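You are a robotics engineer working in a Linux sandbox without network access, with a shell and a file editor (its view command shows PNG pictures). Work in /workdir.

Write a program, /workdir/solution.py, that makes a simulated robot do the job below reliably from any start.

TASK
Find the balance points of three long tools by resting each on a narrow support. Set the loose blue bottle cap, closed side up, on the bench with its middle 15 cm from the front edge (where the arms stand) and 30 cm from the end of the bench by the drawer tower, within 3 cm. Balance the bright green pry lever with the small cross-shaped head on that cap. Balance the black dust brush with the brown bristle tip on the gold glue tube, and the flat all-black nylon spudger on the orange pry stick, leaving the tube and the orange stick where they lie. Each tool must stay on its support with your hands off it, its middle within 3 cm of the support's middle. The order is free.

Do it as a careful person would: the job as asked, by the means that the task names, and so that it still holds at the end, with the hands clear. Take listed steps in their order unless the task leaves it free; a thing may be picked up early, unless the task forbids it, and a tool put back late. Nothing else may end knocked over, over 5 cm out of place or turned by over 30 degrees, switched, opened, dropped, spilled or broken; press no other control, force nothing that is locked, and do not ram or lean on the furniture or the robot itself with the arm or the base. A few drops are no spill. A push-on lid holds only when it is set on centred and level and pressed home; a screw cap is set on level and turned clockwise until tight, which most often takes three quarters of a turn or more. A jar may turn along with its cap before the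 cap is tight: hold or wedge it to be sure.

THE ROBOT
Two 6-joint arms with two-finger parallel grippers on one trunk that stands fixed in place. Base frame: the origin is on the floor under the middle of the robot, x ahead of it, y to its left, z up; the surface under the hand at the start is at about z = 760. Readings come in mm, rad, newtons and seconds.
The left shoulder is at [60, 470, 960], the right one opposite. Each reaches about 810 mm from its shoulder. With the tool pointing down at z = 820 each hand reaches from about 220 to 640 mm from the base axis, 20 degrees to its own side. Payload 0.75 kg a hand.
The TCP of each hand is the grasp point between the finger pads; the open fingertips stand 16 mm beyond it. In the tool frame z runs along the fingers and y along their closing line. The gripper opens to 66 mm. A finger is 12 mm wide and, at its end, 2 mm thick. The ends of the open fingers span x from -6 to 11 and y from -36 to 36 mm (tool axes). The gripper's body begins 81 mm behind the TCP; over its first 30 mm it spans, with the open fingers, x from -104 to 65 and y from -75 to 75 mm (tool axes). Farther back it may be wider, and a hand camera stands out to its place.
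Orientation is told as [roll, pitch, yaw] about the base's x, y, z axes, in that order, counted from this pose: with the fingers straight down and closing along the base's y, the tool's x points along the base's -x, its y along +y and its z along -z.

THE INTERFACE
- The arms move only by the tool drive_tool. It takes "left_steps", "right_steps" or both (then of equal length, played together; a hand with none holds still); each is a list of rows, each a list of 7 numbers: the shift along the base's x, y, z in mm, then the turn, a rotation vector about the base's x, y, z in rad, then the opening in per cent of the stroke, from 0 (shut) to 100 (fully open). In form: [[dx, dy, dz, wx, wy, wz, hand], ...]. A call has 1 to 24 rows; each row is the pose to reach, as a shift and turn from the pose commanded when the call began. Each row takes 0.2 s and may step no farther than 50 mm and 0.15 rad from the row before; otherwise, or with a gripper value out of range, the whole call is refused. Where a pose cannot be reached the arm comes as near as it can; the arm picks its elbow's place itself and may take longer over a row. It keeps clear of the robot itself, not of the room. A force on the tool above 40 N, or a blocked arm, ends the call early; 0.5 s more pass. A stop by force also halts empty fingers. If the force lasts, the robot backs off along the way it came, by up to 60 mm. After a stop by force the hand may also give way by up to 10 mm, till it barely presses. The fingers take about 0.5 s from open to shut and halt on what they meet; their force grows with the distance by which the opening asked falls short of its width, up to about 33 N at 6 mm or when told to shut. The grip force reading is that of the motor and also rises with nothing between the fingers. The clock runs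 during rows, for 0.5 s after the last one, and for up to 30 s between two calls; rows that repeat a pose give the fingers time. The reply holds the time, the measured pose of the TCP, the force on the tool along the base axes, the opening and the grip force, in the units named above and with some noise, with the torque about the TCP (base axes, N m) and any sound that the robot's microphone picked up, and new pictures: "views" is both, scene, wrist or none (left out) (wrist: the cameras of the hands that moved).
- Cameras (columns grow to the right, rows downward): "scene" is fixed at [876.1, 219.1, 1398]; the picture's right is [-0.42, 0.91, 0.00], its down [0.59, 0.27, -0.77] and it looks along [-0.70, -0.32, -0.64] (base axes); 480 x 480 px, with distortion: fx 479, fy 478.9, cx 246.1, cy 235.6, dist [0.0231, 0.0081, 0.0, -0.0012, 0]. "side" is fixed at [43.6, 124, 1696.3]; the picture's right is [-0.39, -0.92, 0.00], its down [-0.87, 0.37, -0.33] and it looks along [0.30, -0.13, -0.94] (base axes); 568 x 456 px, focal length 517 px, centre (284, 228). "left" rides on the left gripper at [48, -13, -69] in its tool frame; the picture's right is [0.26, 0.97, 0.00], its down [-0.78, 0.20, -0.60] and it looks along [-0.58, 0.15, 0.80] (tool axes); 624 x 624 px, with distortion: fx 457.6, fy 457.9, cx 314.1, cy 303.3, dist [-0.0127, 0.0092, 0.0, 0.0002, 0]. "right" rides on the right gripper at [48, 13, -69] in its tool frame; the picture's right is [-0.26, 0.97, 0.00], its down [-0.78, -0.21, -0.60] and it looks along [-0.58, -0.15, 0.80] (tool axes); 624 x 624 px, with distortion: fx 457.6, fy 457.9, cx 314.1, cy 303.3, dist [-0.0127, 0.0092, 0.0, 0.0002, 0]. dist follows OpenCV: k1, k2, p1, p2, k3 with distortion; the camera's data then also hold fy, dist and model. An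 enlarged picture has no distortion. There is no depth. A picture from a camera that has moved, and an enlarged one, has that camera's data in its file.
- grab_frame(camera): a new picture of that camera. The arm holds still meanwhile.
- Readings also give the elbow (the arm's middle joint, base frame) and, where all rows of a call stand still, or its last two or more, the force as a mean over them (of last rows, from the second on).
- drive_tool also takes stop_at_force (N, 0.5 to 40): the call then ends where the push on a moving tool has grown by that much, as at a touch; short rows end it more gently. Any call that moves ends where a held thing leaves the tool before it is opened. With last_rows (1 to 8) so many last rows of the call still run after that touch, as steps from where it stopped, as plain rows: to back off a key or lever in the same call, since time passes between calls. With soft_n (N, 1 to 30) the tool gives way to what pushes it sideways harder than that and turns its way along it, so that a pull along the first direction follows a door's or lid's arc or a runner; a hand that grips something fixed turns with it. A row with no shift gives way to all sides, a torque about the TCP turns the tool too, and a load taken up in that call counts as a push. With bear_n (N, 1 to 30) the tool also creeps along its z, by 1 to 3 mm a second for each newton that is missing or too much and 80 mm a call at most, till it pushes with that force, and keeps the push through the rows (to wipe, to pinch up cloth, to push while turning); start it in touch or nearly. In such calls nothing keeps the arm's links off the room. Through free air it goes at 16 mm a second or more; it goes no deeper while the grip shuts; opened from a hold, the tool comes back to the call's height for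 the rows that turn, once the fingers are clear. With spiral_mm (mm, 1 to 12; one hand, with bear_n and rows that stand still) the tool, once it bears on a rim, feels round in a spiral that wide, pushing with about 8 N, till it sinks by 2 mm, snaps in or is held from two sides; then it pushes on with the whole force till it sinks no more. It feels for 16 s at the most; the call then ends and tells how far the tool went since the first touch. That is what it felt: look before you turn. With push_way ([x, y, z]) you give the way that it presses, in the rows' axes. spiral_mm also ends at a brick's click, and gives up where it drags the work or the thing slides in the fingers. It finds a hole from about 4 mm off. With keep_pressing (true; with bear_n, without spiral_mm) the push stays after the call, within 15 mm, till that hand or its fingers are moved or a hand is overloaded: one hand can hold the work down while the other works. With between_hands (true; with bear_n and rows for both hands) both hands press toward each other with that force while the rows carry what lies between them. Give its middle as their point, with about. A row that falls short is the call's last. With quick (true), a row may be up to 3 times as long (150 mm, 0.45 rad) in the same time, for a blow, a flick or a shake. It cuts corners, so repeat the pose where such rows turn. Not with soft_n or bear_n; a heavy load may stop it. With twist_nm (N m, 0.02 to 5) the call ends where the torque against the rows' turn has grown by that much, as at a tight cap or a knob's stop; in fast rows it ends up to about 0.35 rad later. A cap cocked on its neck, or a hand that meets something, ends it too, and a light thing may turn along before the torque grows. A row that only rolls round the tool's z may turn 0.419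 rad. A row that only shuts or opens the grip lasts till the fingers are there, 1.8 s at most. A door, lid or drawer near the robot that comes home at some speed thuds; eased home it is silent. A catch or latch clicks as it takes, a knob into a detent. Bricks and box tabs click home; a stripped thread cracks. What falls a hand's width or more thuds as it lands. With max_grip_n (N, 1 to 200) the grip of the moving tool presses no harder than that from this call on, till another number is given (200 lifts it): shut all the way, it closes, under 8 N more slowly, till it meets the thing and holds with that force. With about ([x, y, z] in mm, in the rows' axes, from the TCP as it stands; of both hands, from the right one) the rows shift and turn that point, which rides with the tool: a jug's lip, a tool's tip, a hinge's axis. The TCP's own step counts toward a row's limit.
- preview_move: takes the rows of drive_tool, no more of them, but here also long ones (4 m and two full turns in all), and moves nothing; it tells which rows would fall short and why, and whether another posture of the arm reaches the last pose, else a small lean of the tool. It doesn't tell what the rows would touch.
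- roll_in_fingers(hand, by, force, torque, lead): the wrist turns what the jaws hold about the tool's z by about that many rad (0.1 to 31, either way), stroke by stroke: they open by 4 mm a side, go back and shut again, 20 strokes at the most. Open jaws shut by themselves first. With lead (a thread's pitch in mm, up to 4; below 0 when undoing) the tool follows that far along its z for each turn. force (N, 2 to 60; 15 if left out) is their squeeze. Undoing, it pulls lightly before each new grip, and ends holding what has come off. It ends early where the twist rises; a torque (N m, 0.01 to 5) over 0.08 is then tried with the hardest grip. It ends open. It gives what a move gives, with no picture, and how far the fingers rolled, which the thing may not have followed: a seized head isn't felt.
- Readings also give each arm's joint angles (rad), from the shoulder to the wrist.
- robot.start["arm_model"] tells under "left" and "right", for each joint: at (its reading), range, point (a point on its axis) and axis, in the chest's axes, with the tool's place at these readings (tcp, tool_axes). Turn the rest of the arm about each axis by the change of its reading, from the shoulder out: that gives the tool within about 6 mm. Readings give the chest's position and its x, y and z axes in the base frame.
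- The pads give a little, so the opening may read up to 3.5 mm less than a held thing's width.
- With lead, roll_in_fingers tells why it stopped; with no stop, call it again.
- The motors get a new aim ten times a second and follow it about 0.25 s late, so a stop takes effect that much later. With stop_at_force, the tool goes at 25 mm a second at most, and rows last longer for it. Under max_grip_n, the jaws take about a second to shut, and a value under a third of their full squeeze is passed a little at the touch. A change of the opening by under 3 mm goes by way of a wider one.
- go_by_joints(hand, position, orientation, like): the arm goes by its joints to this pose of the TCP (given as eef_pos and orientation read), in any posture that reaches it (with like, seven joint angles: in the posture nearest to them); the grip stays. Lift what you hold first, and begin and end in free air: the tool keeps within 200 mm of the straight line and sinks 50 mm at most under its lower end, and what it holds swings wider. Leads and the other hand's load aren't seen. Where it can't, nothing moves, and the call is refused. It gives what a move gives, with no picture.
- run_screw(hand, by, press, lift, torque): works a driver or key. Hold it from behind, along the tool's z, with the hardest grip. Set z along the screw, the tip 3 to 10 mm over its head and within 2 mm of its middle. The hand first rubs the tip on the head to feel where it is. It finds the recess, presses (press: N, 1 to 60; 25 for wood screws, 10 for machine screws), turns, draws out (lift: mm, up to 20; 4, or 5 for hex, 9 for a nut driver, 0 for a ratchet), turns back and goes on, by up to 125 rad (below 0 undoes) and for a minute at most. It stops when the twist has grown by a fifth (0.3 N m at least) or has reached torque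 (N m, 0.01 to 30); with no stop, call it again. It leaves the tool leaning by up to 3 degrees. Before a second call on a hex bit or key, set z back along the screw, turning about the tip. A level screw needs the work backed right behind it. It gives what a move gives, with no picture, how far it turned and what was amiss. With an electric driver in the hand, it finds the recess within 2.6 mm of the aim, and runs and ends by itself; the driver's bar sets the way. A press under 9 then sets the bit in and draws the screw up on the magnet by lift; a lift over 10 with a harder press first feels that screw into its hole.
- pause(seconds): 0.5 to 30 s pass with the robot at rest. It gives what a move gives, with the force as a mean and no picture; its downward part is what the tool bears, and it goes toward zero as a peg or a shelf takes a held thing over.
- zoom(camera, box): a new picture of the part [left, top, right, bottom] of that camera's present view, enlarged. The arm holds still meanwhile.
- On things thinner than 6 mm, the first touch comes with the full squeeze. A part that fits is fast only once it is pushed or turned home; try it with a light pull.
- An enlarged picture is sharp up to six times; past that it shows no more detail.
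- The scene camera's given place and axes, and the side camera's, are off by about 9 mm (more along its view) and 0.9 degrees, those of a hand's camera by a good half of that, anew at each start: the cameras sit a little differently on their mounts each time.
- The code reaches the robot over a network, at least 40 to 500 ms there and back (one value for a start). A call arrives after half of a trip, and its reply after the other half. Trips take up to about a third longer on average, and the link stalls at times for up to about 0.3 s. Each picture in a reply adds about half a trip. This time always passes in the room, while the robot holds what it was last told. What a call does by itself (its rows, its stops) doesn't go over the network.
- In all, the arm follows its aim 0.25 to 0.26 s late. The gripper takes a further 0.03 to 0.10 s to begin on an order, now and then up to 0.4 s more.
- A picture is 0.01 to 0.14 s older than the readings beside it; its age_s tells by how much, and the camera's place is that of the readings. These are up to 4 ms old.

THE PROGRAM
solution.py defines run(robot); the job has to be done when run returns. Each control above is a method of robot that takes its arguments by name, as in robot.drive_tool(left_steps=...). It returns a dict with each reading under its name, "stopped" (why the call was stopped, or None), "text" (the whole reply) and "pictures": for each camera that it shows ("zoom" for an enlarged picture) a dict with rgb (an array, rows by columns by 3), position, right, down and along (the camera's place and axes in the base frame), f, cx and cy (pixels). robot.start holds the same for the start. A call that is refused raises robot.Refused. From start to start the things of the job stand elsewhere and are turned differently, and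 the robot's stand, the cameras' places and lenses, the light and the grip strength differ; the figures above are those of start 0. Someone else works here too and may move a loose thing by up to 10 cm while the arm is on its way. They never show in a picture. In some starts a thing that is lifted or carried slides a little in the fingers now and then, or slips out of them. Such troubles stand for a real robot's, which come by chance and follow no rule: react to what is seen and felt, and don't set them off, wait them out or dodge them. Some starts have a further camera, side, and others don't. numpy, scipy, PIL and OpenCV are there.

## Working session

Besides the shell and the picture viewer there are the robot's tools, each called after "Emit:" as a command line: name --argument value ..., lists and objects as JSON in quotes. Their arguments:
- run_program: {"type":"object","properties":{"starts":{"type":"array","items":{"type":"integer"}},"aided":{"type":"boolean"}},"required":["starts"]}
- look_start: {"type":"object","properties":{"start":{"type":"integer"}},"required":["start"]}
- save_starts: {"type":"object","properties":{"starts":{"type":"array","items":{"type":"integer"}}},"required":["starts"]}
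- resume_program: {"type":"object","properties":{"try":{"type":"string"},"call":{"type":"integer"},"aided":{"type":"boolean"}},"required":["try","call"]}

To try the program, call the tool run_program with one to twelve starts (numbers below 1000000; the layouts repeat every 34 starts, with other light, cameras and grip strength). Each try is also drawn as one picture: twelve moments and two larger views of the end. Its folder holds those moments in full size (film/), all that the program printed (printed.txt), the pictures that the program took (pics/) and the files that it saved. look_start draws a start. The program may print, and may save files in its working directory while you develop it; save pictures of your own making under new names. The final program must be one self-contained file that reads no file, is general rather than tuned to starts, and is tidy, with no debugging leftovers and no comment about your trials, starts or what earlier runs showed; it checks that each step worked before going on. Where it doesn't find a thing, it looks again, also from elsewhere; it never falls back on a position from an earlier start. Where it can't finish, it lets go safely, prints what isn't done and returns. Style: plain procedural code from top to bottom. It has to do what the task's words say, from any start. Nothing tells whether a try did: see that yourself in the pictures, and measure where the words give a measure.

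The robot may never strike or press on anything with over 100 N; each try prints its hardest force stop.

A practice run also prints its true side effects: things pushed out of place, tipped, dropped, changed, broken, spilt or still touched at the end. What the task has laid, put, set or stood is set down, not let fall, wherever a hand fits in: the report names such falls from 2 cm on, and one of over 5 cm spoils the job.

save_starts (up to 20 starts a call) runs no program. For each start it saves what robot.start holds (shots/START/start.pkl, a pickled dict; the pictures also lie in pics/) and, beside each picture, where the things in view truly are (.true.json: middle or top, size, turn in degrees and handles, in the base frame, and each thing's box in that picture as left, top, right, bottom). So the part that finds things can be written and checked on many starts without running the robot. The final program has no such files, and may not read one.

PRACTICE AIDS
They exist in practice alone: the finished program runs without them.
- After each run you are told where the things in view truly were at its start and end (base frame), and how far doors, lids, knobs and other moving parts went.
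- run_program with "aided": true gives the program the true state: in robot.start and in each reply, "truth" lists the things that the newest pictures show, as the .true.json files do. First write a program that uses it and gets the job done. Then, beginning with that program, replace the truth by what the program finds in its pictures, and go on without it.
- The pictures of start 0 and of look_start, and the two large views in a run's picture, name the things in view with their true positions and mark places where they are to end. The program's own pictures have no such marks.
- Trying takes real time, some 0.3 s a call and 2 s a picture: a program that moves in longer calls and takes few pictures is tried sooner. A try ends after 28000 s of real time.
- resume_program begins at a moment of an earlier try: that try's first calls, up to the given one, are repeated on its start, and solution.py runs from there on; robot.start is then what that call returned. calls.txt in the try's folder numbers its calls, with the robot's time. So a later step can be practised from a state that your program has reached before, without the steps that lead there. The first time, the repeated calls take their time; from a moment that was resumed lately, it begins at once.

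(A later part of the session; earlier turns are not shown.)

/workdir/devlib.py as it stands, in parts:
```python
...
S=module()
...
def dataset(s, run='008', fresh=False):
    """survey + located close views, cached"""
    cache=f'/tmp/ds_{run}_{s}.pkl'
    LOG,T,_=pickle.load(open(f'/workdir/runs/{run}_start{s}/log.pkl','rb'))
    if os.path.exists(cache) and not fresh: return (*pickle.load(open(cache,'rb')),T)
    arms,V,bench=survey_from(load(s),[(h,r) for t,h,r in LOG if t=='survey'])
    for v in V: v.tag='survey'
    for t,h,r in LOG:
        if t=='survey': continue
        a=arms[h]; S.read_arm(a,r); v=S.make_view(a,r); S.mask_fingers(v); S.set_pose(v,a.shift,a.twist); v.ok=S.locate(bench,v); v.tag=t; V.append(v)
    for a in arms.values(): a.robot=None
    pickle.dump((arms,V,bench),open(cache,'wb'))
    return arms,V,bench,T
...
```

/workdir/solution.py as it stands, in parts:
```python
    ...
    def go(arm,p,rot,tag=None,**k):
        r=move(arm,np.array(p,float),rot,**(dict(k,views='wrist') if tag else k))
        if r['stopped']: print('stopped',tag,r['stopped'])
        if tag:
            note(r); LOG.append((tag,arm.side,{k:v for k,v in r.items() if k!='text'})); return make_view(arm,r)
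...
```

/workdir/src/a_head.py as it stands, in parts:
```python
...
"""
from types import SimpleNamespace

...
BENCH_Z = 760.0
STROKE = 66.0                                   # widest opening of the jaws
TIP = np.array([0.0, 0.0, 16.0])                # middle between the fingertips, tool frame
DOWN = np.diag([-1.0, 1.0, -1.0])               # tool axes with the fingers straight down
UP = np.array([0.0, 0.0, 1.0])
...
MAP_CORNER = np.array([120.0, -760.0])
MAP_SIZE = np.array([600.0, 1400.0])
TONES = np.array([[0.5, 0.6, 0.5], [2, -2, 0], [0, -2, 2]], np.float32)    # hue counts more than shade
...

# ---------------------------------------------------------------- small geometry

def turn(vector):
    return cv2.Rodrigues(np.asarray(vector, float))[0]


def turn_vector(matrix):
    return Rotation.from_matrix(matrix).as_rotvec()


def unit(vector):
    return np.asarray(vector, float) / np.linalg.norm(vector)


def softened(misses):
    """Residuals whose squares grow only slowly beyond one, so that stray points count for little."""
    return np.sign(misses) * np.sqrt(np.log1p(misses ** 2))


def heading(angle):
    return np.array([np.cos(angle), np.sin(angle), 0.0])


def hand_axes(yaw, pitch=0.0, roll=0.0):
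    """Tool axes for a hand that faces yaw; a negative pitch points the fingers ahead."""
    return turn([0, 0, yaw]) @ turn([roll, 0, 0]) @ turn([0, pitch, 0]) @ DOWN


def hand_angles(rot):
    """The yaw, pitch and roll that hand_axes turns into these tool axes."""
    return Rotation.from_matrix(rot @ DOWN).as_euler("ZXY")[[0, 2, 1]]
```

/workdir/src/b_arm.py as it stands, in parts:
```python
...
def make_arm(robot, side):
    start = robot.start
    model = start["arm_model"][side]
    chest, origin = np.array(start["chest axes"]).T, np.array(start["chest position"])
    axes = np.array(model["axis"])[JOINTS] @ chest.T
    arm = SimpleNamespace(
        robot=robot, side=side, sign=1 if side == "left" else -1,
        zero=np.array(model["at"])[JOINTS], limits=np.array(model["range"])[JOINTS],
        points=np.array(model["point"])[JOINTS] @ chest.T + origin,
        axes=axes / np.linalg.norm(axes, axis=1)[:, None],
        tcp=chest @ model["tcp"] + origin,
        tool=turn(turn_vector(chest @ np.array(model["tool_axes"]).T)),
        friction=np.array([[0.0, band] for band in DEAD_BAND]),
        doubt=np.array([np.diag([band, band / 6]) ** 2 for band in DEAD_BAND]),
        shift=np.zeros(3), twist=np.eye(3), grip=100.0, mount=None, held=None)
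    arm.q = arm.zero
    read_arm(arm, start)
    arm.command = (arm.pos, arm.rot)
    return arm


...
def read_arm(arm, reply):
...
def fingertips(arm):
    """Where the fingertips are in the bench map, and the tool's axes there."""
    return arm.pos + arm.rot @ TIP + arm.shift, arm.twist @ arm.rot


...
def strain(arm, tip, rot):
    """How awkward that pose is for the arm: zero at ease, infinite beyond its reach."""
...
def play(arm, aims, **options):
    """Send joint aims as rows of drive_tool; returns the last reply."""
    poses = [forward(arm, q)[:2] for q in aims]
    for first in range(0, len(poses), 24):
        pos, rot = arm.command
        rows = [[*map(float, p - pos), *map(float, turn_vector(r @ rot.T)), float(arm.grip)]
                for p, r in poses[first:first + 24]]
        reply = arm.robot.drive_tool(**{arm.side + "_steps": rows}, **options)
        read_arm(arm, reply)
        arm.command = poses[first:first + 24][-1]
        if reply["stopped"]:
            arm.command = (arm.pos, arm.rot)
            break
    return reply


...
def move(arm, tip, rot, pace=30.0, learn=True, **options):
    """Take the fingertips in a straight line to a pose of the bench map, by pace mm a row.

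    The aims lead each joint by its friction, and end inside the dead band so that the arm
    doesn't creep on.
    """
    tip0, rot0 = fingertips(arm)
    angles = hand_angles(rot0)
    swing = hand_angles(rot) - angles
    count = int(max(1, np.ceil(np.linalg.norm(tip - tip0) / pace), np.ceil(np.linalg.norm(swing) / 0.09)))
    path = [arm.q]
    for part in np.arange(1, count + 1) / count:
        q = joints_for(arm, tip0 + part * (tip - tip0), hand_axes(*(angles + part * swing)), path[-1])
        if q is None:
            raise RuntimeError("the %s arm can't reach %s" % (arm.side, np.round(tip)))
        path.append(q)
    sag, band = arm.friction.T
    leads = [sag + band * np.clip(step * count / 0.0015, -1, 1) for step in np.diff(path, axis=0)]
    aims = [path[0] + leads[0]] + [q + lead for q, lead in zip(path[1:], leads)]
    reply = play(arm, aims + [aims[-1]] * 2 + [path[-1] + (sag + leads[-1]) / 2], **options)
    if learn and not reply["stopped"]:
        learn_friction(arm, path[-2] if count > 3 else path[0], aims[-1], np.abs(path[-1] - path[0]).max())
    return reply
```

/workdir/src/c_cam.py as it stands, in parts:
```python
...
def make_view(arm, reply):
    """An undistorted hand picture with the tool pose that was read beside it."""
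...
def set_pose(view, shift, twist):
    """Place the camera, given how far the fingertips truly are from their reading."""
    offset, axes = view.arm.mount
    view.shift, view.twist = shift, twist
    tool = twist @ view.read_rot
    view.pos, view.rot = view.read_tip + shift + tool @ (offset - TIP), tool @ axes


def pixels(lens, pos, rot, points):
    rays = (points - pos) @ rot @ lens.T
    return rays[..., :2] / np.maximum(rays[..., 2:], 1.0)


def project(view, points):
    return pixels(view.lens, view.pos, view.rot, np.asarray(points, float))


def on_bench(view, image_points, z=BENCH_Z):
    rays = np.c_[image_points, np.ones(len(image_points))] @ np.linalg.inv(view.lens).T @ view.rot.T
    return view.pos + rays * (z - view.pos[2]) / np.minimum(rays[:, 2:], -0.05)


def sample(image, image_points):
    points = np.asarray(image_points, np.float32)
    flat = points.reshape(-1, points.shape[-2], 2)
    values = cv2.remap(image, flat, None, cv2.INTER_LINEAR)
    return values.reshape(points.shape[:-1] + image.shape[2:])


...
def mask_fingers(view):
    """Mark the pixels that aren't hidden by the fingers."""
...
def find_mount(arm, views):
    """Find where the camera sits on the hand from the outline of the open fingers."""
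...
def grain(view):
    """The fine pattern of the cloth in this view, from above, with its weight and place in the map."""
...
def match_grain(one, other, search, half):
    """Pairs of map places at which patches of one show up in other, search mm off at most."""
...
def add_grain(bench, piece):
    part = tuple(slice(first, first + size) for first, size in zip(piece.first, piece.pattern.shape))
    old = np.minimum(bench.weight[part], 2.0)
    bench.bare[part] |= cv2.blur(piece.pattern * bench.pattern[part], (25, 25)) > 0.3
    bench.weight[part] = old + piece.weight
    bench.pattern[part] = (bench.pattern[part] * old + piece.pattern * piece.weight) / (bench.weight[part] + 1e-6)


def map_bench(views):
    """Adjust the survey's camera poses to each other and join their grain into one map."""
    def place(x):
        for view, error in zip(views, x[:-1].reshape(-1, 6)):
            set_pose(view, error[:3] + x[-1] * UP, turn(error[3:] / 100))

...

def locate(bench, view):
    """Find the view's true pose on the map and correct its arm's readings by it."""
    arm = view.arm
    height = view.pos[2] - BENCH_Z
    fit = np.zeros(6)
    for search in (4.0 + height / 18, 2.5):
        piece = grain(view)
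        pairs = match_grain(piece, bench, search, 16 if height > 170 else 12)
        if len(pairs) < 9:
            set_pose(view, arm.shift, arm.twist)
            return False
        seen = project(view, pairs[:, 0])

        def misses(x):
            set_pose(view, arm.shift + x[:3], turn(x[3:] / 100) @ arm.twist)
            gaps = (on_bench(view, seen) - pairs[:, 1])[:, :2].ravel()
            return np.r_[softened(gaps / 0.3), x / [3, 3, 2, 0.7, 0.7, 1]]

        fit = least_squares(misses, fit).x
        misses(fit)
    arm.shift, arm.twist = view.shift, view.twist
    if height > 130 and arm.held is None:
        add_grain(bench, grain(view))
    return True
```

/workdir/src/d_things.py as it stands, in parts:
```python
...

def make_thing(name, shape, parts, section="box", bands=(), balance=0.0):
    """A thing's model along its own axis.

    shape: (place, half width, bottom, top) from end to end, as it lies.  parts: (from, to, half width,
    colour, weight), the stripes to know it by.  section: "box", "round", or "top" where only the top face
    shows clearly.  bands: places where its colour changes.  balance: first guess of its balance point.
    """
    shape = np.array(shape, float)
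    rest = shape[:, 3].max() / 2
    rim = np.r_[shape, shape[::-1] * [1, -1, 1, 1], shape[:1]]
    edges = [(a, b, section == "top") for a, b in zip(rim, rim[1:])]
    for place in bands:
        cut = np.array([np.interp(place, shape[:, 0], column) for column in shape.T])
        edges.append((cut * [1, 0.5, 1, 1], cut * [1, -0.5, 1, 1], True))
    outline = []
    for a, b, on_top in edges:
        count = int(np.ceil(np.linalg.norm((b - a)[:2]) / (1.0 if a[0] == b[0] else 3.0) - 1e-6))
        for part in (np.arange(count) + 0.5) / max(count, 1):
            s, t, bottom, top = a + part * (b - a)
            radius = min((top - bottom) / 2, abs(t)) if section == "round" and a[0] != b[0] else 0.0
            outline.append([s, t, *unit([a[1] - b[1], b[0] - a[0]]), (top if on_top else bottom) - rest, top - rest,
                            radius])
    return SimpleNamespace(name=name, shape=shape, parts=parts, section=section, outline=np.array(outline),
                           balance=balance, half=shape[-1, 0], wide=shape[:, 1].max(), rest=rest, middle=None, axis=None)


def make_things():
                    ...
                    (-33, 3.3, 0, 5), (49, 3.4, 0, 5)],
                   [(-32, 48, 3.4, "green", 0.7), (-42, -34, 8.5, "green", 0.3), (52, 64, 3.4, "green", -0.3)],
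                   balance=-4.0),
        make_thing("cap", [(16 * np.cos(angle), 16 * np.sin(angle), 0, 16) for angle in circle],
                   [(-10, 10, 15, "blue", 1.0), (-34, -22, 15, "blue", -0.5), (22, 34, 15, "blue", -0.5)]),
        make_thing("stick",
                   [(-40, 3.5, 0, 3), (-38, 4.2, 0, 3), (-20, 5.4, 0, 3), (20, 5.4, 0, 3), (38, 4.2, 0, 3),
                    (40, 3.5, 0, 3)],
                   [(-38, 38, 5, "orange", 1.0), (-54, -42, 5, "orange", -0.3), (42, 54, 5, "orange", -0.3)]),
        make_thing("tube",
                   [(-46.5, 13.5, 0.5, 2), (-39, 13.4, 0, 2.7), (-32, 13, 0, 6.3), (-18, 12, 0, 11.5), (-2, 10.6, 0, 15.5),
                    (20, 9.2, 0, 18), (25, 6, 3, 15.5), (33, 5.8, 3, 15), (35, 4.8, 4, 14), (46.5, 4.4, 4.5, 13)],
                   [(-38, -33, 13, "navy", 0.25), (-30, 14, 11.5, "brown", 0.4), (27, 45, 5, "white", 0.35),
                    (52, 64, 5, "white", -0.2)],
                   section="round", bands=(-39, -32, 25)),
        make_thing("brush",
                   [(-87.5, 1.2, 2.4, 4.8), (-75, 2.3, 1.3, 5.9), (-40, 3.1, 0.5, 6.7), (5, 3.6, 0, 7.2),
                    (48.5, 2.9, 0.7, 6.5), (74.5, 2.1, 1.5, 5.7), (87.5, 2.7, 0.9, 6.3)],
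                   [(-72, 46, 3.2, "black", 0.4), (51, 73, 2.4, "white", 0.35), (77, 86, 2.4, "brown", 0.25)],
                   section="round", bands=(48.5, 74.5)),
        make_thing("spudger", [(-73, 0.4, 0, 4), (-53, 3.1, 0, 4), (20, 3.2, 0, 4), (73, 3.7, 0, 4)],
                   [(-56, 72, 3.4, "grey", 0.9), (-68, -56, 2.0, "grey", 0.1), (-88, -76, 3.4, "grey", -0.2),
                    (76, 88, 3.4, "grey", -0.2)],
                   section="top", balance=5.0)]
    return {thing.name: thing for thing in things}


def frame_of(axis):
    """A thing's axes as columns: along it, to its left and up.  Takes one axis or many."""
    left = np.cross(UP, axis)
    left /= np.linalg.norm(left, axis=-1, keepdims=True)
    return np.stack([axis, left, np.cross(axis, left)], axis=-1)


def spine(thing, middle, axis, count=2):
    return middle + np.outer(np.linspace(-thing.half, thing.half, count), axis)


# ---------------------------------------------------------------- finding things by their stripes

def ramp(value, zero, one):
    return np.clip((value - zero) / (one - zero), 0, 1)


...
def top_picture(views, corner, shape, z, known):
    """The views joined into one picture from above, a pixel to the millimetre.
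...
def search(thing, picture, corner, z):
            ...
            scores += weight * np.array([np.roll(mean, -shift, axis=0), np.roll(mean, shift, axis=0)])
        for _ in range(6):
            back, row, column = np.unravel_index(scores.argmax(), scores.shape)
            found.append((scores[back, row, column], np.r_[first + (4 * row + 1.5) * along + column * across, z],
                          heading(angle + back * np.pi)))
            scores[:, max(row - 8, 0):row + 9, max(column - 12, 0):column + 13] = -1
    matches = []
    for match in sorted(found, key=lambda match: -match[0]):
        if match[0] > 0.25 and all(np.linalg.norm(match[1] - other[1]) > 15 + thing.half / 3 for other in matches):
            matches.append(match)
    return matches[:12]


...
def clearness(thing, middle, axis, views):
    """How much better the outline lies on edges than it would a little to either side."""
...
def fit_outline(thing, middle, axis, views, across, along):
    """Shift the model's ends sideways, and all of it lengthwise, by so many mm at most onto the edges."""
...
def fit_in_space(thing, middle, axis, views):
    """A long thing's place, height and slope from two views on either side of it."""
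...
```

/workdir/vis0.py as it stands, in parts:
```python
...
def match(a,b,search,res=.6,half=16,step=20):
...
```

View /workdir/v/a.png

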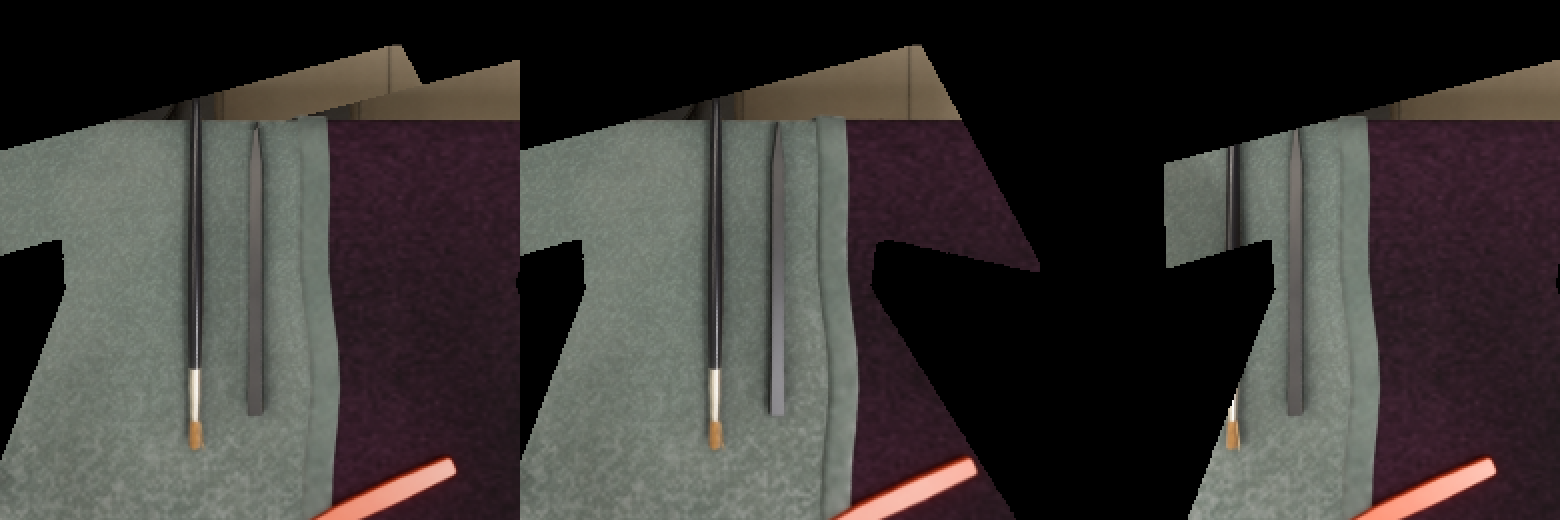

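```bash
cd /workdir && python - <<'EOF'
p='/workdir/src/d_things.py'; s=open(p).read()
s=s.replace('''        if match[0] > 0.25 and all(np.linalg.norm(match[1] - other[1]) > 15 + thing.half / 3 for other in matches):
''','''        apart = [np.abs((match[1] - middle) @ frame_of(axis))[:2] > (thing.half + 10, thing.wide + 9)
                 for _, middle, axis in matches]
        if match[0] > 0.25 and all(offsets.any() for offsets in apart):
''')
s=s.replace("bands=(-39, -32, 25))","bands=(-39, -32, 14.5, 19.5, 25))")
s=s.replace('''# ---------------------------------------------------------------- finding things by their stripes
''','''def gaps(points, thing):
    """Roughly how far the points are from the thing."""
    along, across, up = ((points - thing.middle) @ frame_of(thing.axis)).T
    width, top = (np.interp(along, thing.shape[:, 0], thing.shape[:, i]) for i in (1, 3))
    return np.max([np.abs(along) - thing.half, np.abs(across) - width, up + thing.rest - top], axis=0)


# ---------------------------------------------------------------- finding things by their stripes
''')
open(p,'w').write(s)

p='/workdir/src/c_cam.py'; s=open(p).read()
i=s.index('def locate')
s=s[:i]+'''def locate(bench, view):
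    """Find the view's true pose on the map and correct its arm's readings by it."""
    arm = view.arm
    set_pose(view, arm.shift, arm.twist)
    height = view.pos[2] - BENCH_Z
    drift = np.array([2, 2, 1.5, 0.5, 0.5, 0.7]) * (1 + 8 * min(np.abs(arm.q - arm.located_at).max(), 0.6))
    fit, rounds = np.zeros(6), 0

    def misses(x):
        set_pose(view, arm.shift + x[:3], turn(x[3:] / 100) @ arm.twist)
        return np.r_[softened((on_bench(view, seen) - pairs[:, 1])[:, :2].ravel() / 0.3), x / drift]

    for search in (4.0 + height / 18, 25.0, 2.5):
        if search == 25.0 and rounds:
            continue
        pairs = match_grain(grain(view), bench, search, 16 if height > 170 else 12)
        if len(pairs) >= 12:
            seen = project(view, pairs[:, 0])
            fit = least_squares(misses, fit).x
            misses(fit)
            rounds += 1
    if rounds < 2:
        set_pose(view, arm.shift, arm.twist)
        return False
    arm.shift, arm.twist, arm.located_at = view.shift, view.twist, arm.q
    if height > 160 and arm.held is None:
        add_grain(bench, grain(view))
    return True


def map_values(image, points):
    """What an image of the whole map holds at these places."""
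    step = MAP_SIZE[0] / image.shape[0]
    index = np.clip((points[..., :2] - MAP_CORNER) / step, 0, np.array(image.shape[:2]) - 1).round().astype(int)
    return image[index[..., 0], index[..., 1]]
'''
open(p,'w').write(s)
p='/workdir/src/b_arm.py'; s=open(p).read()
s=s.replace("    arm.q = arm.zero\n","    arm.q = arm.located_at = arm.zero\n")
s=s.replace('''    if learn and not reply["stopped"]:
''','''    if reply["stopped"]:
        raise RuntimeError("the %s arm was stopped: %s" % (arm.side, reply["stopped"]))
    if learn:
''')
s+='''

def set_grip(arm, opening):
    """Open the jaws to so many mm, or shut them with 0."""
    arm.grip = 100.0 * opening / STROKE
    reply = arm.robot.drive_tool(**{arm.side + "_steps": [[0.0] * 6 + [arm.grip]] * 2})
    read_arm(arm, reply)
'''
open(p,'w').write(s)
p='/workdir/src/a_head.py'; s=open(p).read()
s=s.replace('''DOWN = np''','''BODY = np.array([(-104, -25, -81), (-104, 25, -81), (0, -75, -81), (0, 75, -81), (65, -45, -65), (65, 45, -65)]) - TIP
DOWN = np''').replace("from types import","from itertools import product\nfrom types import")
open(p,'w').write(s)
EOF
cat > src/e_look.py <<'EOF'


# ---------------------------------------------------------------- looking

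def see(work, arm, tip, rot, **options):
    """Move, take a hand picture and locate it."""
    view = make_view(arm, move(arm, tip, rot, views="wrist", **options))
    mask_fingers(view)
    view.located = locate(work.bench, view)
    TRACE("see", work, arm, view, tip, rot)
    return view


def rise(arm, z=SAFE_Z):
    tip, rot = fingertips(arm)
    if tip[2] < z - 15:
        move(arm, np.r_[tip[:2], z], rot)


def park(arm):
    spot = np.array([280.0, 400.0 * arm.sign, 970.0])
    if np.linalg.norm(fingertips(arm)[0] - spot) > 40:
        rise(arm)
        move(arm, spot, hand_axes(0.0), pace=40.0)


def call_on(work, arm):
    """Get the other arm out of the way and this one up to a safe height."""
    for other in work.arms:
        if other is not arm:
            park(other)
    rise(arm)


def survey(work, shift=0.0):
    """Pictures of the whole working area from high up."""
    views = []
    for arm in work.arms:
        rise(arm, 985.0)
    for arm in work.arms:
        call_on(work, arm)
        arm.grip = 100.0
        for x, y, z, yaw, pitch in SURVEY[arm.side]:
            tip, rot = np.array([x + shift, y, z]), hand_axes(yaw, pitch)
            views.append(see(work, arm, tip, rot) if work.bench else make_view(arm, move(arm, tip, rot, views="wrist")))
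    TRACE("survey", work, views)
    return views


def find_edge(bench, picture, angles, offsets, span):
    """The line at which the bare cloth ends in a step of colour: its inward normal and its offset."""
    soft, best = cv2.GaussianBlur(picture, (0, 0), 3.0), (0.15, None, None)
    for angle in angles:
        inward, along = heading(angle), heading(angle + np.pi / 2)
        lines = offsets[:, None, None] * inward + np.linspace(*span, 50)[:, None] * along
        inner, outer = (map_values(soft, lines + side * inward) for side in (4, -4))
        step = np.linalg.norm((inner - outer)[..., :3] @ TONES.T, axis=2) * (inner[..., 3] + outer[..., 3] > 1.98)
        inner, outer = (map_values(bench.bare, lines + side * inward).mean(axis=1) for side in (25, -25))
        score = np.tanh(step / 0.5).mean(axis=1) * ramp(inner, 0.1, 0.5) * (1 - outer)
        if score.max() > best[0]:
            best = (score.max(), angle, offsets[score.argmax()])
    return best[1:]


def measure_bench(work, views):
    """Find the place for the cap from the bench's edges, and how far every place is from bulky things."""
    picture = top_picture(views, MAP_CORNER, MAP_SIZE.astype(int), BENCH_Z, [])
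    angle, front = find_edge(work.bench, picture, np.radians(np.arange(-10, 10.1, 0.5)), np.arange(140.0, 380), (-330, 300))
    if angle is None:
        return
    _, end = find_edge(work.bench, picture, [angle + np.pi / 2], np.arange(-720.0, -150), (-front - 130, -front - 15))
    if end is None:
        return
    work.goal = (front + 150) * heading(angle) + (end + 300) * heading(angle + np.pi / 2) + BENCH_Z * UP
    covered = (~work.bench.bare[::4, ::4]).astype(np.uint8)
    covered[:int((front + 60 - MAP_CORNER[0]) / 2)] = 0
    covered = cv2.morphologyEx(covered, cv2.MORPH_OPEN, cv2.getStructuringElement(cv2.MORPH_ELLIPSE, (23, 23)))
    work.room = 2 * cv2.distanceTransform(1 - covered, cv2.DIST_L2, 3)
    TRACE("bench", work, front, end, angle)


def others(work, thing):
    return [other for other in work.things.values() if other is not thing and other.middle is not None]


def matches_on_cloth(work, thing, views, corner, shape, z):
    """The best matches of the thing that have bare cloth on both sides."""
    kept = []
    for score, middle, axis in search(thing, top_picture(views, corner, shape, z, others(work, thing)), corner, z):
        beside = np.outer(thing.wide + np.arange(10, 40, 5), frame_of(axis)[:, 1])[:, None]
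        bare = min(map_values(work.bench.bare, spine(thing, middle, axis, 15) + side * beside).mean() for side in (-1, 1))
        kept.append((score * ramp(bare, 0.0, 0.45), middle, axis))
    kept.sort(key=lambda match: -match[0])
    return [match for match in kept[:3] if match[0] > max(0.35, 0.75 * kept[0][0])]


def find_roughly(work, thing, views):
    """Find the thing anywhere in the survey's pictures."""
    best = (0.04, None, None)
    for score, middle, axis in matches_on_cloth(work, thing, views, np.array([150.0, -600.0]), (500, 1100),
                                                BENCH_Z + thing.rest):
        near = sorted(views, key=lambda view: np.linalg.norm(view.pos - middle))[:3]
        poses = [(fit_outline(thing, middle, axis, [view], 5, 8), view) for view in near]
        clear, pose = max(((clearness(thing, *pose, [view]), pose) for pose, view in poses), key=lambda pair: pair[0])
        if score ** 2 * clear > best[0]:
            best = (score ** 2 * clear, *pose)
    thing.middle, thing.axis = best[1:]
    TRACE("rough", work, thing, best[0])


def viewpoints(work, thing):
    """An arm, its tool axes and two places from which its camera sees all of the thing from either side."""
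    left = frame_of(thing.axis)[:, 1]
    points = spine(thing, thing.middle, thing.axis * (1 + 12 / thing.half), 9)
    points = np.r_[points + (thing.wide + 6) * left, points - (thing.wide + 6) * left]
    facing = np.arctan(thing.axis[1] / (thing.axis[0] or 1e-9))
    best = (np.inf,)
    for arm, yaw, pitch, roll in product(work.arms, (0.0, facing / 2, facing), (0.2, 0.0, -0.2, -0.4), (-0.3, 0.0, 0.3)):
        rot = hand_axes(yaw, pitch, roll)
        offset, axes = arm.mount
        change = 0.0 if np.linalg.norm(fingertips(arm)[0] - thing.middle) < 250 else 0.2
        for height, back, aside in product((200, 240), (0, 40, 80, 120, 170), (-25, 0, 25)):
            centre = np.r_[thing.middle[:2], BENCH_Z + height] - back * heading(yaw) + aside * heading(yaw + np.pi / 2)
            cost = change + (back / 200) ** 2 + (height - 200) / 200 + (pitch ** 2 + roll ** 2) + 0.1 * yaw ** 2
            tips = []
            for camera in (centre + 42 * left, centre - 42 * left):
                tips.append(camera - rot @ (offset - TIP))
                if cost < best[0]:
                    cost += 4 * np.mean(sample(arm.free, pixels(arm.lens, camera, rot @ axes, points)) == 0)
                    cost += strain(arm, tips[-1], rot) + ramp(tips[-1][2] + (BODY @ rot[2])[:4].min(), 950, 935) * 3
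            if cost < best[0]:
                best = (cost, arm, rot, tips)
    if best[0] == np.inf:
        raise RuntimeError("the %s is out of reach" % thing.name)
    return best[1:]


def look_closely(work, thing):
    """Measure the thing in two close pictures.  False if it isn't about where it was."""
    arm, rot, tips = viewpoints(work, thing)
    call_on(work, arm)
    arm.grip = 100.0
    tips.sort(key=lambda tip: np.linalg.norm(tip - fingertips(arm)[0]))
    views = [see(work, arm, tip, rot) for tip in tips]
    best = (0.07, None, None)
    corner, shape = thing.middle[:2] - thing.half - 110, (int(2 * thing.half) + 220,) * 2
    for pair in (views, views[::-1]):
        for score, middle, axis in matches_on_cloth(work, thing, pair[:1], corner, shape, thing.middle[2]):
            for way in (1, -1) if thing.section == "top" else (1,):
                if thing.name in SUPPORTS:
                    pose = fit_in_space(thing, middle, way * axis, pair)
                else:
                    pose = fit_outline(thing, middle, axis, pair, 6, 10)
                rating = score * clearness(thing, *pose, views)
                if rating > best[0]:
                    best = (rating, *pose)
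    TRACE("close", work, thing, best, views)
    if best[1] is None or not all(view.located for view in views):
        return False
    moved = np.linalg.norm((best[1] - thing.middle)[:2]) > 20
    thing.middle, thing.axis = best[1:]
    line = spine(thing, thing.middle, thing.axis, 30)
    if (line[:, 2].max() < BENCH_Z + thing.rest + 4 and thing.name in SUPPORTS
            and all(gaps(line * [1, 1, 0], other).min() > 0 for other in others(work, thing))):
        thing.middle, thing.axis = fit_outline(thing, np.r_[thing.middle[:2], BENCH_Z + thing.rest],
                                               unit(thing.axis * [1, 1, 0]), views, 2, 3)
    return not moved


def look_at(work, thing):
    """Measure the thing, hunting for it where it has gone."""
    for attempt in range(5):
        if thing.middle is None or attempt in (2, 4):
            find_roughly(work, thing, survey(work, 8.0 * attempt))
        if thing.middle is not None and look_closely(work, thing):
            return
    thing.middle = None
    raise RuntimeError("the %s wasn't found" % thing.name)
EOF
cat > src/f_handle.py <<'EOF'


# ---------------------------------------------------------------- handling

def opening_for(thing):
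    return 54.0 if thing.name == "cap" else 19.0


def crowding(work, points, things):
    """A cost for the points coming near any of these things."""
    return sum(2 * ramp(gaps(points, thing).min(), 5.0, -1.0) for thing in things)


def hand_cost(work, arm, thing, tip, rot):
    """A cost for having the hand there: for the arm's reach, the fingers' room and the gripper's room."""
    cost = strain(arm, tip, rot)
    if cost < np.inf:
        fingers = np.array([(x, side * (opening_for(thing) / 2 + 2 + 0.45 * up), -up)
                            for x in (-6, 0, 6) for side in (-1, 1) for up in (0, 8, 16)])
        body = tip + BODY @ rot.T
        cost += crowding(work, tip + fingers @ rot.T, others(work, thing))
        cost += 0.6 * ramp(map_values(work.room, body).min(), 30.0, 0.0) + 3 * ramp(body[:, 2].min() - BENCH_Z, 35, 20)
    return cost


def grasps(work, thing):
    """Ways to take hold of the thing, cheapest first, as (cost, arm, fingertips, tool axes)."""
    if thing.name == "cap":
        ways = [(heading(yaw), 0.0) for yaw in np.arange(-1.2, 1.3, 0.3)]
    else:
        ways = [(way * thing.axis, offset) for way in (1, -1) for offset in (18.0, 23.0, 28.0, 0.0)]
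    found = []
    for arm, (ahead, offset), pitch, roll in product(work.arms, ways, (0.15, 0, -0.15, -0.3, -0.42, -0.55), (0, -0.1, 0.1)):
        frame = frame_of(ahead)
        rot = frame @ hand_axes(0.0, pitch, roll)
        above_foot = 5 * abs(np.sin(pitch)) + 8 * abs(roll) + (3.0 if thing.name == "cap" else 0.0)
        tip = thing.middle + thing.balance * thing.axis + offset * ahead + (above_foot - thing.rest) * frame[:, 2]
        tip[2] = max(tip[2], BENCH_Z + above_foot)
        cost = 2 * pitch ** 2 + 40 * roll ** 2 + (offset / 80) ** 2 + 0.05 * hand_angles(rot)[0] ** 2
        found.append((cost + hand_cost(work, arm, thing, tip, rot), arm, tip, rot))
    return sorted(found, key=lambda grasp: grasp[0])


def resting_spot(work, thing):
    """The point on which the thing's balance point is to rest."""
    if thing.name == "cap":
        return work.goal
    support = work.things[SUPPORTS[thing.name]]
    top = np.interp(support.seat, support.shape[:, 0], support.shape[:, 3])
    return support.middle + support.seat * support.axis + (top - support.rest) * UP


def hold_of(thing, tip, rot):
    """The thing's balance point and axes in the tool frame, once the jaws have centred it."""
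    point = rot.T @ (thing.middle + thing.balance * thing.axis - tip) * [1, 0, 1]
    ahead = unit(np.cross(rot[:, 1], UP)) if thing.name == "cap" else thing.axis
    return point, rot.T @ frame_of(rot @ unit(rot.T @ ahead * [1, 0, 1]))


def hand_for(hold, point, frame):
    """Fingertips and tool axes that put the held thing's balance point and axes there."""
    rot = frame @ hold[1].T
    return point - rot @ hold[0], rot


def plan(work, thing):
    """The best grasp together with the axes in which the thing is to be set down."""
    support = work.things.get(SUPPORTS.get(thing.name))
    if support is None or support.name == "cap":
        turns = [(yaw, 0.0) for yaw in np.arange(-np.pi, np.pi, np.pi / 12)]
    else:
        across = np.arctan2(support.axis[1], support.axis[0]) + np.pi / 2
        turns = [(across + flip + skew, 3 * skew ** 2) for flip in (0, np.pi) for skew in support.skews]
    point = resting_spot(work, thing) + thing.rest * UP
    around = [other for other in others(work, thing) if other is not support]
    places = []
    for (yaw, cost), roll in product(turns, (0, -0.2, 0.2, -0.35, 0.35, -0.5, 0.5) if thing.section == "round" else (0,)):
        underside = spine(thing, point - thing.balance * heading(yaw) - thing.rest * UP, heading(yaw), 40)
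        cost += 2 * roll ** 2 + crowding(work, underside, around) + ramp(map_values(work.room, underside).min(), 12, 0)
        places.append((cost, turn([0, 0, yaw]) @ turn([roll, 0, 0])))
    places.sort(key=lambda place: place[0])
    best = (np.inf,)
    for grasp_cost, arm, tip, rot in grasps(work, thing):
        hold = hold_of(thing, tip, rot)
        for place_cost, frame in places:
            cost = grasp_cost + place_cost
            if cost >= best[0]:
                break
            end_tip, end_rot = hand_for(hold, point, frame)
            cost += 0.05 * (hand_angles(end_rot) - hand_angles(rot))[0] ** 2 + hand_cost(work, arm, thing, end_tip, end_rot)
            if cost < best[0]:
                best = (cost, arm, tip, rot, frame)
    if best[0] == np.inf:
        raise RuntimeError("no arm can take the %s to its place" % thing.name)
    TRACE("plan", work, thing, best)
    return best[1:]


def is_still_there(thing, view):
    middle, axis = fit_outline(thing, thing.middle, thing.axis, [view], 3.0, 3.0 if thing.name == "cap" else 0.0)
    clear = clearness(thing, middle, axis, [view])
    TRACE("still", thing, clear, middle, axis)
    return clear > 0.15


def pick_up(work, arm, thing, tip, rot):
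    call_on(work, arm)
    arm.grip = 100.0 * opening_for(thing) / STROKE
    move(arm, np.r_[tip[:2], SAFE_Z], rot)
    for height, pace in ((45.0, 20.0), (20.0 if thing.name == "cap" else 11.0, 10.0)):
        if not is_still_there(thing, see(work, arm, tip + height * UP, rot, pace=pace)):
            raise RuntimeError("the %s isn't where it was" % thing.name)
    if abs((fingertips(arm)[0] - tip) @ rot[:, 1]) > 2.5:
        move(arm, tip + height * UP, rot)
    see(work, arm, tip - 0.5 * UP, rot, pace=3.0, learn=False)
    for _ in range(2):
        if fingertips(arm)[0][2] > tip[2] + 1.0:
            see(work, arm, tip - 1.0 * UP, rot, pace=2.0, learn=False)
    set_grip(arm, 0.0)
    TRACE("grip", work, arm, thing)
    width = 2 * np.interp(0.0, thing.shape[:, 0], thing.shape[:, 1])
    if not width - 5.0 < arm.width < width + 3.0:
        raise RuntimeError("the jaws missed the %s" % thing.name)
    arm.held = SimpleNamespace(thing=thing, hold=hold_of(thing, *fingertips(arm)), taken_at=fingertips(arm), width=arm.width)


def carry_height(work, thing, start, end):
    """How high the thing's underside has to go to pass over whatever lies near its way."""
    way = np.linspace(start, end, 30) * [1, 1, 0]
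    tops = [spine(other, other.middle, other.axis)[:, 2].max() + other.rest for other in others(work, thing)
            if gaps(way, other).min() < thing.half + 35]
    if map_values(work.room, way).min() < thing.half + 10:
        tops.append(BENCH_Z + 15)
    return max(tops + [BENCH_Z + 4, start[2] - thing.rest, end[2] - thing.rest]) + 11.0


def let_go(arm):
    """Open the jaws and draw the fingers straight back."""
    thing, arm.held = arm.held and arm.held.thing, None
    set_grip(arm, opening_for(thing) if thing else min(STROKE, max(arm.width + 10, 19.0)))
    tip, rot = fingertips(arm)
    away = unit(UP - (UP @ rot[:, 1]) * rot[:, 1])
    move(arm, tip + 30 * away, rot, pace=8.0, learn=False)


def set_down(work, arm, frame):
    """Carry the held thing to its resting spot, lower it there by sight and let go."""
    thing, hold = arm.held.thing, arm.held.hold
    support = work.things.get(SUPPORTS.get(thing.name))
    point = resting_spot(work, thing) + thing.rest * UP
    start = thing.middle + thing.balance * thing.axis
    height = carry_height(work, thing, start, point) + thing.rest
    tip, rot = fingertips(arm)
    see(work, arm, tip + (height - start[2]) * UP, rot, pace=6.0, learn=False)
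    view = see(work, arm, *hand_for(hold, np.r_[point[:2], height], frame), pace=15.0)
    if support is not None and not is_still_there(support, view):
        raise RuntimeError("the %s isn't where it was" % support.name)
    for _ in range(4):
        tip, rot = hand_for(hold, point + 4.0 * UP, frame)
        see(work, arm, tip, rot, pace=5.0)
        off = np.abs((fingertips(arm)[0] - tip) @ frame)
        if np.all(off < thing.tolerance):
            break
    for _ in range(3):
        tip, rot = hand_for(hold, point - 0.3 * UP, frame)
        see(work, arm, tip, rot, pace=1.5, learn=False)
        if fingertips(arm)[0][2] < tip[2] + 0.9:
            break
    TRACE("release", work, arm, thing, point, frame)
    thing.middle, thing.axis = point - thing.balance * frame[:, 0], frame[:, 0]
    let_go(arm)
EOF
cat > src/g_main.py <<'EOF'


# ---------------------------------------------------------------- the job

def get_ready(robot):
    """Survey the bench: calibrate the cameras, map the cloth, and find the edges and the things."""
    work = SimpleNamespace(arms=[make_arm(robot, "left"), make_arm(robot, "right")], things=make_things(),
                           bench=None, goal=None, room=None)
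    views = survey(work)
    for arm in work.arms:
        own = [view for view in views if view.arm is arm]
        find_mount(arm, own)
        for view in own:
            mask_fingers(view)
        arm.lens, arm.free = own[0].lens, own[0].free
    work.bench = map_bench(views)
    measure_bench(work, views)
    for thing in work.things.values():
        find_roughly(work, thing, views)
    return work
EOF
python - <<'EOF'
p='/workdir/src/a_head.py'; s=open(p).read()
s=s.replace('''STROKE = 66.0''','''SAFE_Z = BENCH_Z + 110.0                        # height of the fingertips for going about empty
STROKE = 66.0''')
s=s.replace('''

# ---------------------------------------------------------------- small geometry''','''SUPPORTS = {"lever": "cap", "brush": "tube", "spudger": "stick"}
SURVEY = {                                      # fingertips, yaw and pitch for the pictures from high up
    "left": [(300, 400, 975, 0, 0.45), (300, 290, 975, 0, 0.45), (300, 180, 975, 0, 0.45), (295, 80, 965, 0, 0.4),
             (320, 50, 955, -0.5, 0.3)],
    "right": [(300, -480, 975, 0, 0.45), (300, -370, 975, 0, 0.45), (300, -260, 975, 0, 0.45),
              (300, -150, 975, 0, 0.45), (320, -60, 955, 0.5, 0.3)]}


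# ---------------------------------------------------------------- small geometry''')
open(p,'w').write(s)
p='/workdir/src/d_things.py'; s=open(p).read()
s=s.replace("bands=(), balance=0.0):","bands=(), balance=0.0, seat=0.0, skews=(0.0,), tolerance=(3, 3, 3)):")
s=s.replace("balance=balance, half=shape","balance=balance, seat=seat, skews=skews, tolerance=tolerance, half=shape")
s=s.replace('''(42, 54, 5, "orange", -0.3)]),''','''(42, 54, 5, "orange", -0.3)],
                   skews=(0, -0.2, 0.2, -0.4, 0.4)),''')
s=s.replace("bands=(-39, -32, 14.5, 19.5, 25))","bands=(-39, -32, 14.5, 19.5, 25), seat=0.0)")
s=s.replace("bands=(48.5, 74.5))","bands=(48.5, 74.5), balance=3.0, tolerance=(1.0, 2, 2))")
s=s.replace('''section="top", balance=5.0)''','''section="top", balance=5.0, tolerance=(1.2, 4, 2))''')
open(p,'w').write(s)
EOF
cat > src/y_trace.py <<'EOF'


import pickle, time
LOG = []
NOTE = []
def say(*a):
    NOTE.append(' '.join(str(x) for x in a))
    open('trace.txt', 'a').write(NOTE[-1] + '\n')
def r1(x): return np.round(np.asarray(x, float), 1).tolist()
def slim(view):
    return SimpleNamespace(side=view.arm.side, mount=view.arm.mount, **{k: v for k, v in vars(view).items() if k not in ('arm', 'log')})
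def TRACE(kind, *a):
    if kind == 'see':
        work, arm, view, tip, rot = a
        t, r = fingertips(arm)
        view.number = len(LOG); LOG.append(slim(view)); LOG[-1].tip, LOG[-1].tool = t, r
        LOG[-1].held = arm.held and (arm.held.thing.name, arm.held.hold)
        say(' see', view.number, arm.side, 'ok' if view.located else 'LOST', 'aim', r1(tip - BENCH_Z * UP), 'err', r1(t - tip), r1(turn_vector(r @ rot.T) * 57.3), 'shift', r1(arm.shift), r1(turn_vector(arm.twist) * 57.3), 'w', arm.width, 'F', r1(arm.force))
    elif kind == 'survey':
        if a[0].bench is None: SURVEYS.extend(a[1])
    elif kind == 'bench': say('bench', r1(a[1:3]), r1(a[3] * 57.3), 'goal', r1(a[0].goal))
    elif kind == 'rough':
        th = a[1]; say('rough', th.name, '%.2f' % a[2], None if th.middle is None else (r1(th.middle), r1(np.degrees(np.arctan2(th.axis[1], th.axis[0])))))
    elif kind == 'close':
        work, th, best, views = a
        say('close', th.name, '%.2f' % best[0], None if best[1] is None else (r1(best[1] - BENCH_Z * UP), r1(np.degrees(np.arctan2(best[2][1], best[2][0]))), 'tilt', r1(best[2][2] * th.half)))
        LOG[-1].fit = (th.name, best)
    elif kind == 'plan':
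        work, th, (cost, arm, tip, rot, frame) = a
        hold = hold_of(th, tip, rot)
        say('plan', th.name, '%.2f' % cost, arm.side, r1(tip), np.round(hand_angles(rot), 2), 'hold', r1(hold[0]), 'end', np.round(hand_angles(frame @ hold[1].T), 2))
    elif kind == 'still': say('  still', a[0].name, '%.2f' % a[1], r1((a[2] - a[0].middle) @ frame_of(a[0].axis)))
    elif kind == 'grip': say('grip', a[2].name, a[1].width, r1(fingertips(a[1])[0]))
    elif kind == 'release':
        work, arm, th, point, frame = a
        t, r = fingertips(arm)
        say('release', th.name, 'off', r1((t + r @ arm.held.hold[0] - point) @ frame), 'slope', r1((r @ arm.held.hold[1])[2, 0] * th.half))
    else: say(kind, *a)
SURVEYS = []
def dump(work):
    pickle.dump(dict(views=LOG, survey=[slim(v) for v in SURVEYS], things=work and work.things, room=work and work.room, bare=work and work.bench and np.packbits(work.bench.bare)), open('log.pkl', 'wb'))
EOF
cat > src/z_first.py <<'EOF'


def run(robot):
    import traceback
    work = None
    truth = {}
    class Spy:
        start = robot.start
        def drive_tool(self, **k):
            r = robot.drive_tool(**k)
            for t in r.get('truth') or []: truth[t['name']] = t
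            return r
    def tell(*names):
        for n in names:
            t = truth.get(n)
            if t: say('TRUTH', n, t['centre'], t['yaw'], t['tilt'], t['foot_top_z'])
    try:
        work = get_ready(Spy())
        for name, tn in (('cap', 'bottle cap'), ('lever', 'pry lever'), ('brush', 'dust brush'), ('spudger', 'nylon spudger')):
            try:
                thing = work.things[name]
                if name in SUPPORTS: look_at(work, work.things[SUPPORTS[name]])
                look_at(work, thing); tell(tn)
                arm, tip, rot, frame = plan(work, thing)
                pick_up(work, arm, thing, tip, rot)
                set_down(work, arm, frame)
                look_closely(work, thing); tell(tn)
            except RuntimeError as e:
                say('TROUBLE', e); print(e)
                for arm in work.arms:
                    if fingertips(arm)[0][2] < 830: let_go(arm)
        for arm in work.arms: park(arm)
    except Exception:
        traceback.print_exc()
    dump(work)
EOF
cat > mk.sh <<'EOF'
#!/bin/bash
cd /workdir; cat src/[a-y]_*.py src/$1 > solution.py; python -c "import ast;ast.parse(open('solution.py').read())"
EOF
chmod +x mk.sh; ./mk.sh z_first.py; rm -f /tmp/ds_*
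cat > t18.py <<'EOF'
from devlib import *
os.chdir('/tmp')
S.say=lambda *a: print(*a)
for s in (23,0,31,10):
    arms,V,bench,T=dataset(s)
    work=types.SimpleNamespace(arms=list(arms.values()),things=S.make_things(),bench=bench,goal=None,room=None)
    for a in work.arms:
        v=[v for v in V if v.arm is a][0]; a.lens,a.free=v.lens,v.free
    t=time.time(); S.measure_bench(work,V[:8]); b=T['repair bench']['top']; print('true',b[0]-200,b[1]-810,time.time()-t)
    for th in work.things.values(): S.find_roughly(work,th,V[:8])
    print(time.time()-t)
    for th in work.things.values():
        t=time.time(); arm,rot,tips=S.viewpoints(work,th); print(th.name,arm.side,S.hand_angles(rot),[(p-th.middle).round() for p in tips],round(time.time()-t,1))
    for n in ('cap','lever','brush','spudger'):
        t=time.time(); S.plan(work,work.things[n]); print(round(time.time()-t,1))
        if n=='cap': work.things[n].middle=work.goal+[0,0,8]
EOF
sed -i "s#load(s),\[(h,r)#load(s),[(h,r)#" devlib.py; python t18.py | grep -v True
```

```text
bench [215.0, -500.0] -0.5 goal [363.2, -203.2, 760.0]
true 210.0 -500.0 0.2788815498352051
rough lever 0.46 ([356.3, -252.5, 762.5], 0.1)
rough cap 0.29 ([474.7, -212.3, 768.0], 4.6)
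rough stick 0.45 ([296.4, 73.2, 761.5], 100.6)
rough tube 0.23 ([396.1, -88.4, 769.0], 90.0)
rough brush 0.36 ([317.5, 10.8, 763.6], -0.4)
rough spudger 0.63 ([319.4, 222.7, 762.0], 179.4)
7.447365045547485
lever right [-0.   0.2  0. ] [array([ -6.,  53., 135.]), array([ -6., -31., 135.])] 0.1
cap right [-0.  0.  0.] [array([-29.,  28.,  98.]), array([-23., -56.,  98.])] 0.1
stick left [-0.  0.  0.] [array([-78., -17., 113.]), array([  4.,  -2., 113.])] 0.0
tube right [-0.  0.  0.] [array([-108.,   11.,   97.]), array([-24.,  11.,  97.])] 0.1
brush left [-0.  0.  0.] [array([-77.,  32., 111.]), array([-77., -52., 111.])] 0.1
spudger left [-0.  0.  0.] [array([-77., -52., 112.]), array([-77.,  32., 112.])] 0.1
plan cap 0.00 right [474.7, -212.3, 763.0] [0. 0. 0.] hold [0.0, 0.0, -5.0] end [0. 0. 0.]
0.1
plan lever 0.08 right [375.3, -252.4, 760.0] [0. 0. 0.] hold [23.0, 0.0, -2.5] end [0. 0. 0.]
0.1
plan brush 0.09 right [343.5, 10.7, 760.0] [-0.01  0.    0.  ] hold [23.0, 0.0, -3.6] end [-0.  0.  0.]
0.1
plan spudger 0.05 left [332.4, 222.6, 760.0] [-0.01  0.    0.  ] hold [18.0, 0.0, -2.0] end [0.18 0.   0.  ]
0.1
bench [216.0, -447.0] -0.5 goal [364.7, -150.2, 760.0]
true 210.0 -450.0 0.2937748432159424
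rough lever 0.46 ([406.1, -353.3, 762.5], 0.9)
rough cap 0.37 ([472.0, -162.3, 768.0], 0.9)
rough stick 0.62 ([403.1, 198.2, 761.5], 114.3)
rough tube 0.19 ([395.2, -40.5, 769.0], 91.7)
rough brush 0.44 ([289.5, 104.7, 763.6], 0.0)
rough spudger 0.33 ([287.6, 136.2, 762.0], -0.4)
7.775978088378906
lever right [-0.   0.2  0. ] [array([-14.,  49., 142.]), array([-12., -35., 142.])] 0.1
cap right [-0.  0.  0.] [array([-35.,  24., 144.]), array([-34., -60., 144.])] 0.1
stick left [-0.  0.  0.] [array([-78., -31., 119.]), array([ -2.,   3., 119.])] 0.0
tube right [0.  0.2 0.3] [array([-55., -15., 135.]), array([ 29., -13., 135.])] 0.1
brush left [-0.   0.2  0. ] [array([-57.,  28., 150.]), array([-57., -56., 150.])] 0.1
spudger left [-0.   0.2  0. ] [array([-57.,  28., 152.]), array([-57., -56., 152.])] 0.1
plan cap 0.00 right [472.0, -162.3, 763.0] [0. 0. 0.] hold [0.0, 0.0, -5.0] end [0. 0. 0.]
0.1
plan lever 0.33 right [425.1, -352.9, 761.5] [ 0.02 -0.3   0.  ] hold [21.7, 0.0, -7.8] end [ 0.  -0.3  0. ]
0.1
plan brush 0.22 left [315.5, 104.7, 760.7] [ 0.   -0.15  0.  ] hold [22.3, 0.0, -6.3] end [ 0.03 -0.15 -0.2 ]
0.1
plan spudger 0.06 left [310.6, 136.0, 760.0] [-0.01  0.    0.  ] hold [18.0, 0.0, -2.0] end [0.42 0.   0.  ]
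0.1
bench [263.0, -451.0] 0.0 goal [413.0, -151.0, 760.0]
true 260.0 -450.0 0.2688760757446289
rough lever 0.47 ([442.5, -295.2, 762.5], -0.4)
rough cap 0.47 ([525.3, -161.2, 768.0], -11.7)
rough stick 0.45 ([495.6, 207.0, 761.5], 84.2)
rough tube 0.11 ([445.0, -42.8, 769.0], 89.2)
rough brush 0.17 ([542.6, 59.8, 763.6], -0.2)
rough spudger 0.23 ([373.8, 110.5, 762.0], -0.2)
7.517610311508179
lever right [-0.   0.2  0. ] [array([-14.,  57., 152.]), array([-15., -27., 152.])] 0.1
cap right [-0.   0.   0.3] [array([ 10.,  30., 114.]), array([ -7., -53., 114.])] 0.1
stick left [-0.  0.  0.] [array([-79., -11., 114.]), array([  5., -20., 114.])] 0.0
tube right [-0.   0.   0.3] [array([-120.,  -11.,  113.]), array([-36., -12., 113.])] 0.1
brush left [-0.   0.  -0.3] [array([-77.,  51., 153.]), array([-77., -33., 153.])] 0.1
spudger left [-0.  0.  0.] [array([-77.,  26., 113.]), array([-77., -58., 113.])] 0.1
plan cap 0.07 right [525.3, -161.2, 763.0] [1.2 0.  0. ] hold [0.0, 0.0, -5.0] end [1.31 0.   0.  ]
0.1
plan lever 0.26 right [461.5, -295.4, 761.5] [-0.01 -0.3   0.  ] hold [21.7, -0.0, -7.8] end [ 0.  -0.3  0. ]
0.1
plan brush 0.83 left [568.6, 59.7, 762.0] [-0.   -0.42  0.  ] hold [20.4, 0.0, -10.8] end [-0.01 -0.42 -0.2 ]
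0.1
plan spudger 0.05 left [396.8, 110.4, 760.0] [-0.  0.  0.] hold [18.0, -0.0, -2.0] end [-0.1  0.   0. ]
0.1
true 210.0 -500.0 0.27152562141418457
rough lever 0.45 ([437.2, -291.4, 762.5], 0.3)
rough cap 0.31 ([471.4, -208.8, 768.0], -13.3)
rough stick 0.57 ([433.4, 153.8, 761.5], 50.1)
rough tube 0.17 ([391.4, -87.5, 769.0], 88.2)
rough brush 0.30 ([334.2, 54.8, 763.6], 0.1)
rough spudger 0.65 ([296.0, 141.8, 762.0], 0.2)
7.242145299911499
lever right [-0.   0.2  0. ] [array([-58.,  53., 120.]), array([-58., -31., 120.])] 0.1
cap right [-0.  0.  0.] [array([  7.,  52., 121.]), array([-13., -30., 121.])] 0.1
stick left [0.44 0.   0.  ] [array([-57.,   1., 118.]), array([  8., -52., 118.])] 0.1
tube right [-0.   0.2  0. ] [array([-100.,   13.,  114.]), array([-16.,  10., 114.])] 0.1
brush left [-0.  0.  0.] [array([-73.,  29., 116.]), array([-73., -55., 116.])] 0.1
spudger left [-0.  0.  0.] [array([-73.,  29., 117.]), array([-73., -55., 117.])] 0.1Traceback (most recent call last):
  File "/workdir/t18.py", line 15, in <module>
    t=time.time(); S.plan(work,work.things[n]); print(round(time.time()-t,1))
                   ~~~~~~^^^^^^^^^^^^^^^^^^^^^
  File "/tmp/sol_dev.py", line 947, in plan
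    point = resting_spot(work, thing) + thing.rest * UP
            ~~~~~~~~~~~~~~~~~~~~~~~~~~^~~~~~~~~~~~~~~~~
TypeError: unsupported operand type(s) for +: 'NoneType' and 'float'
```

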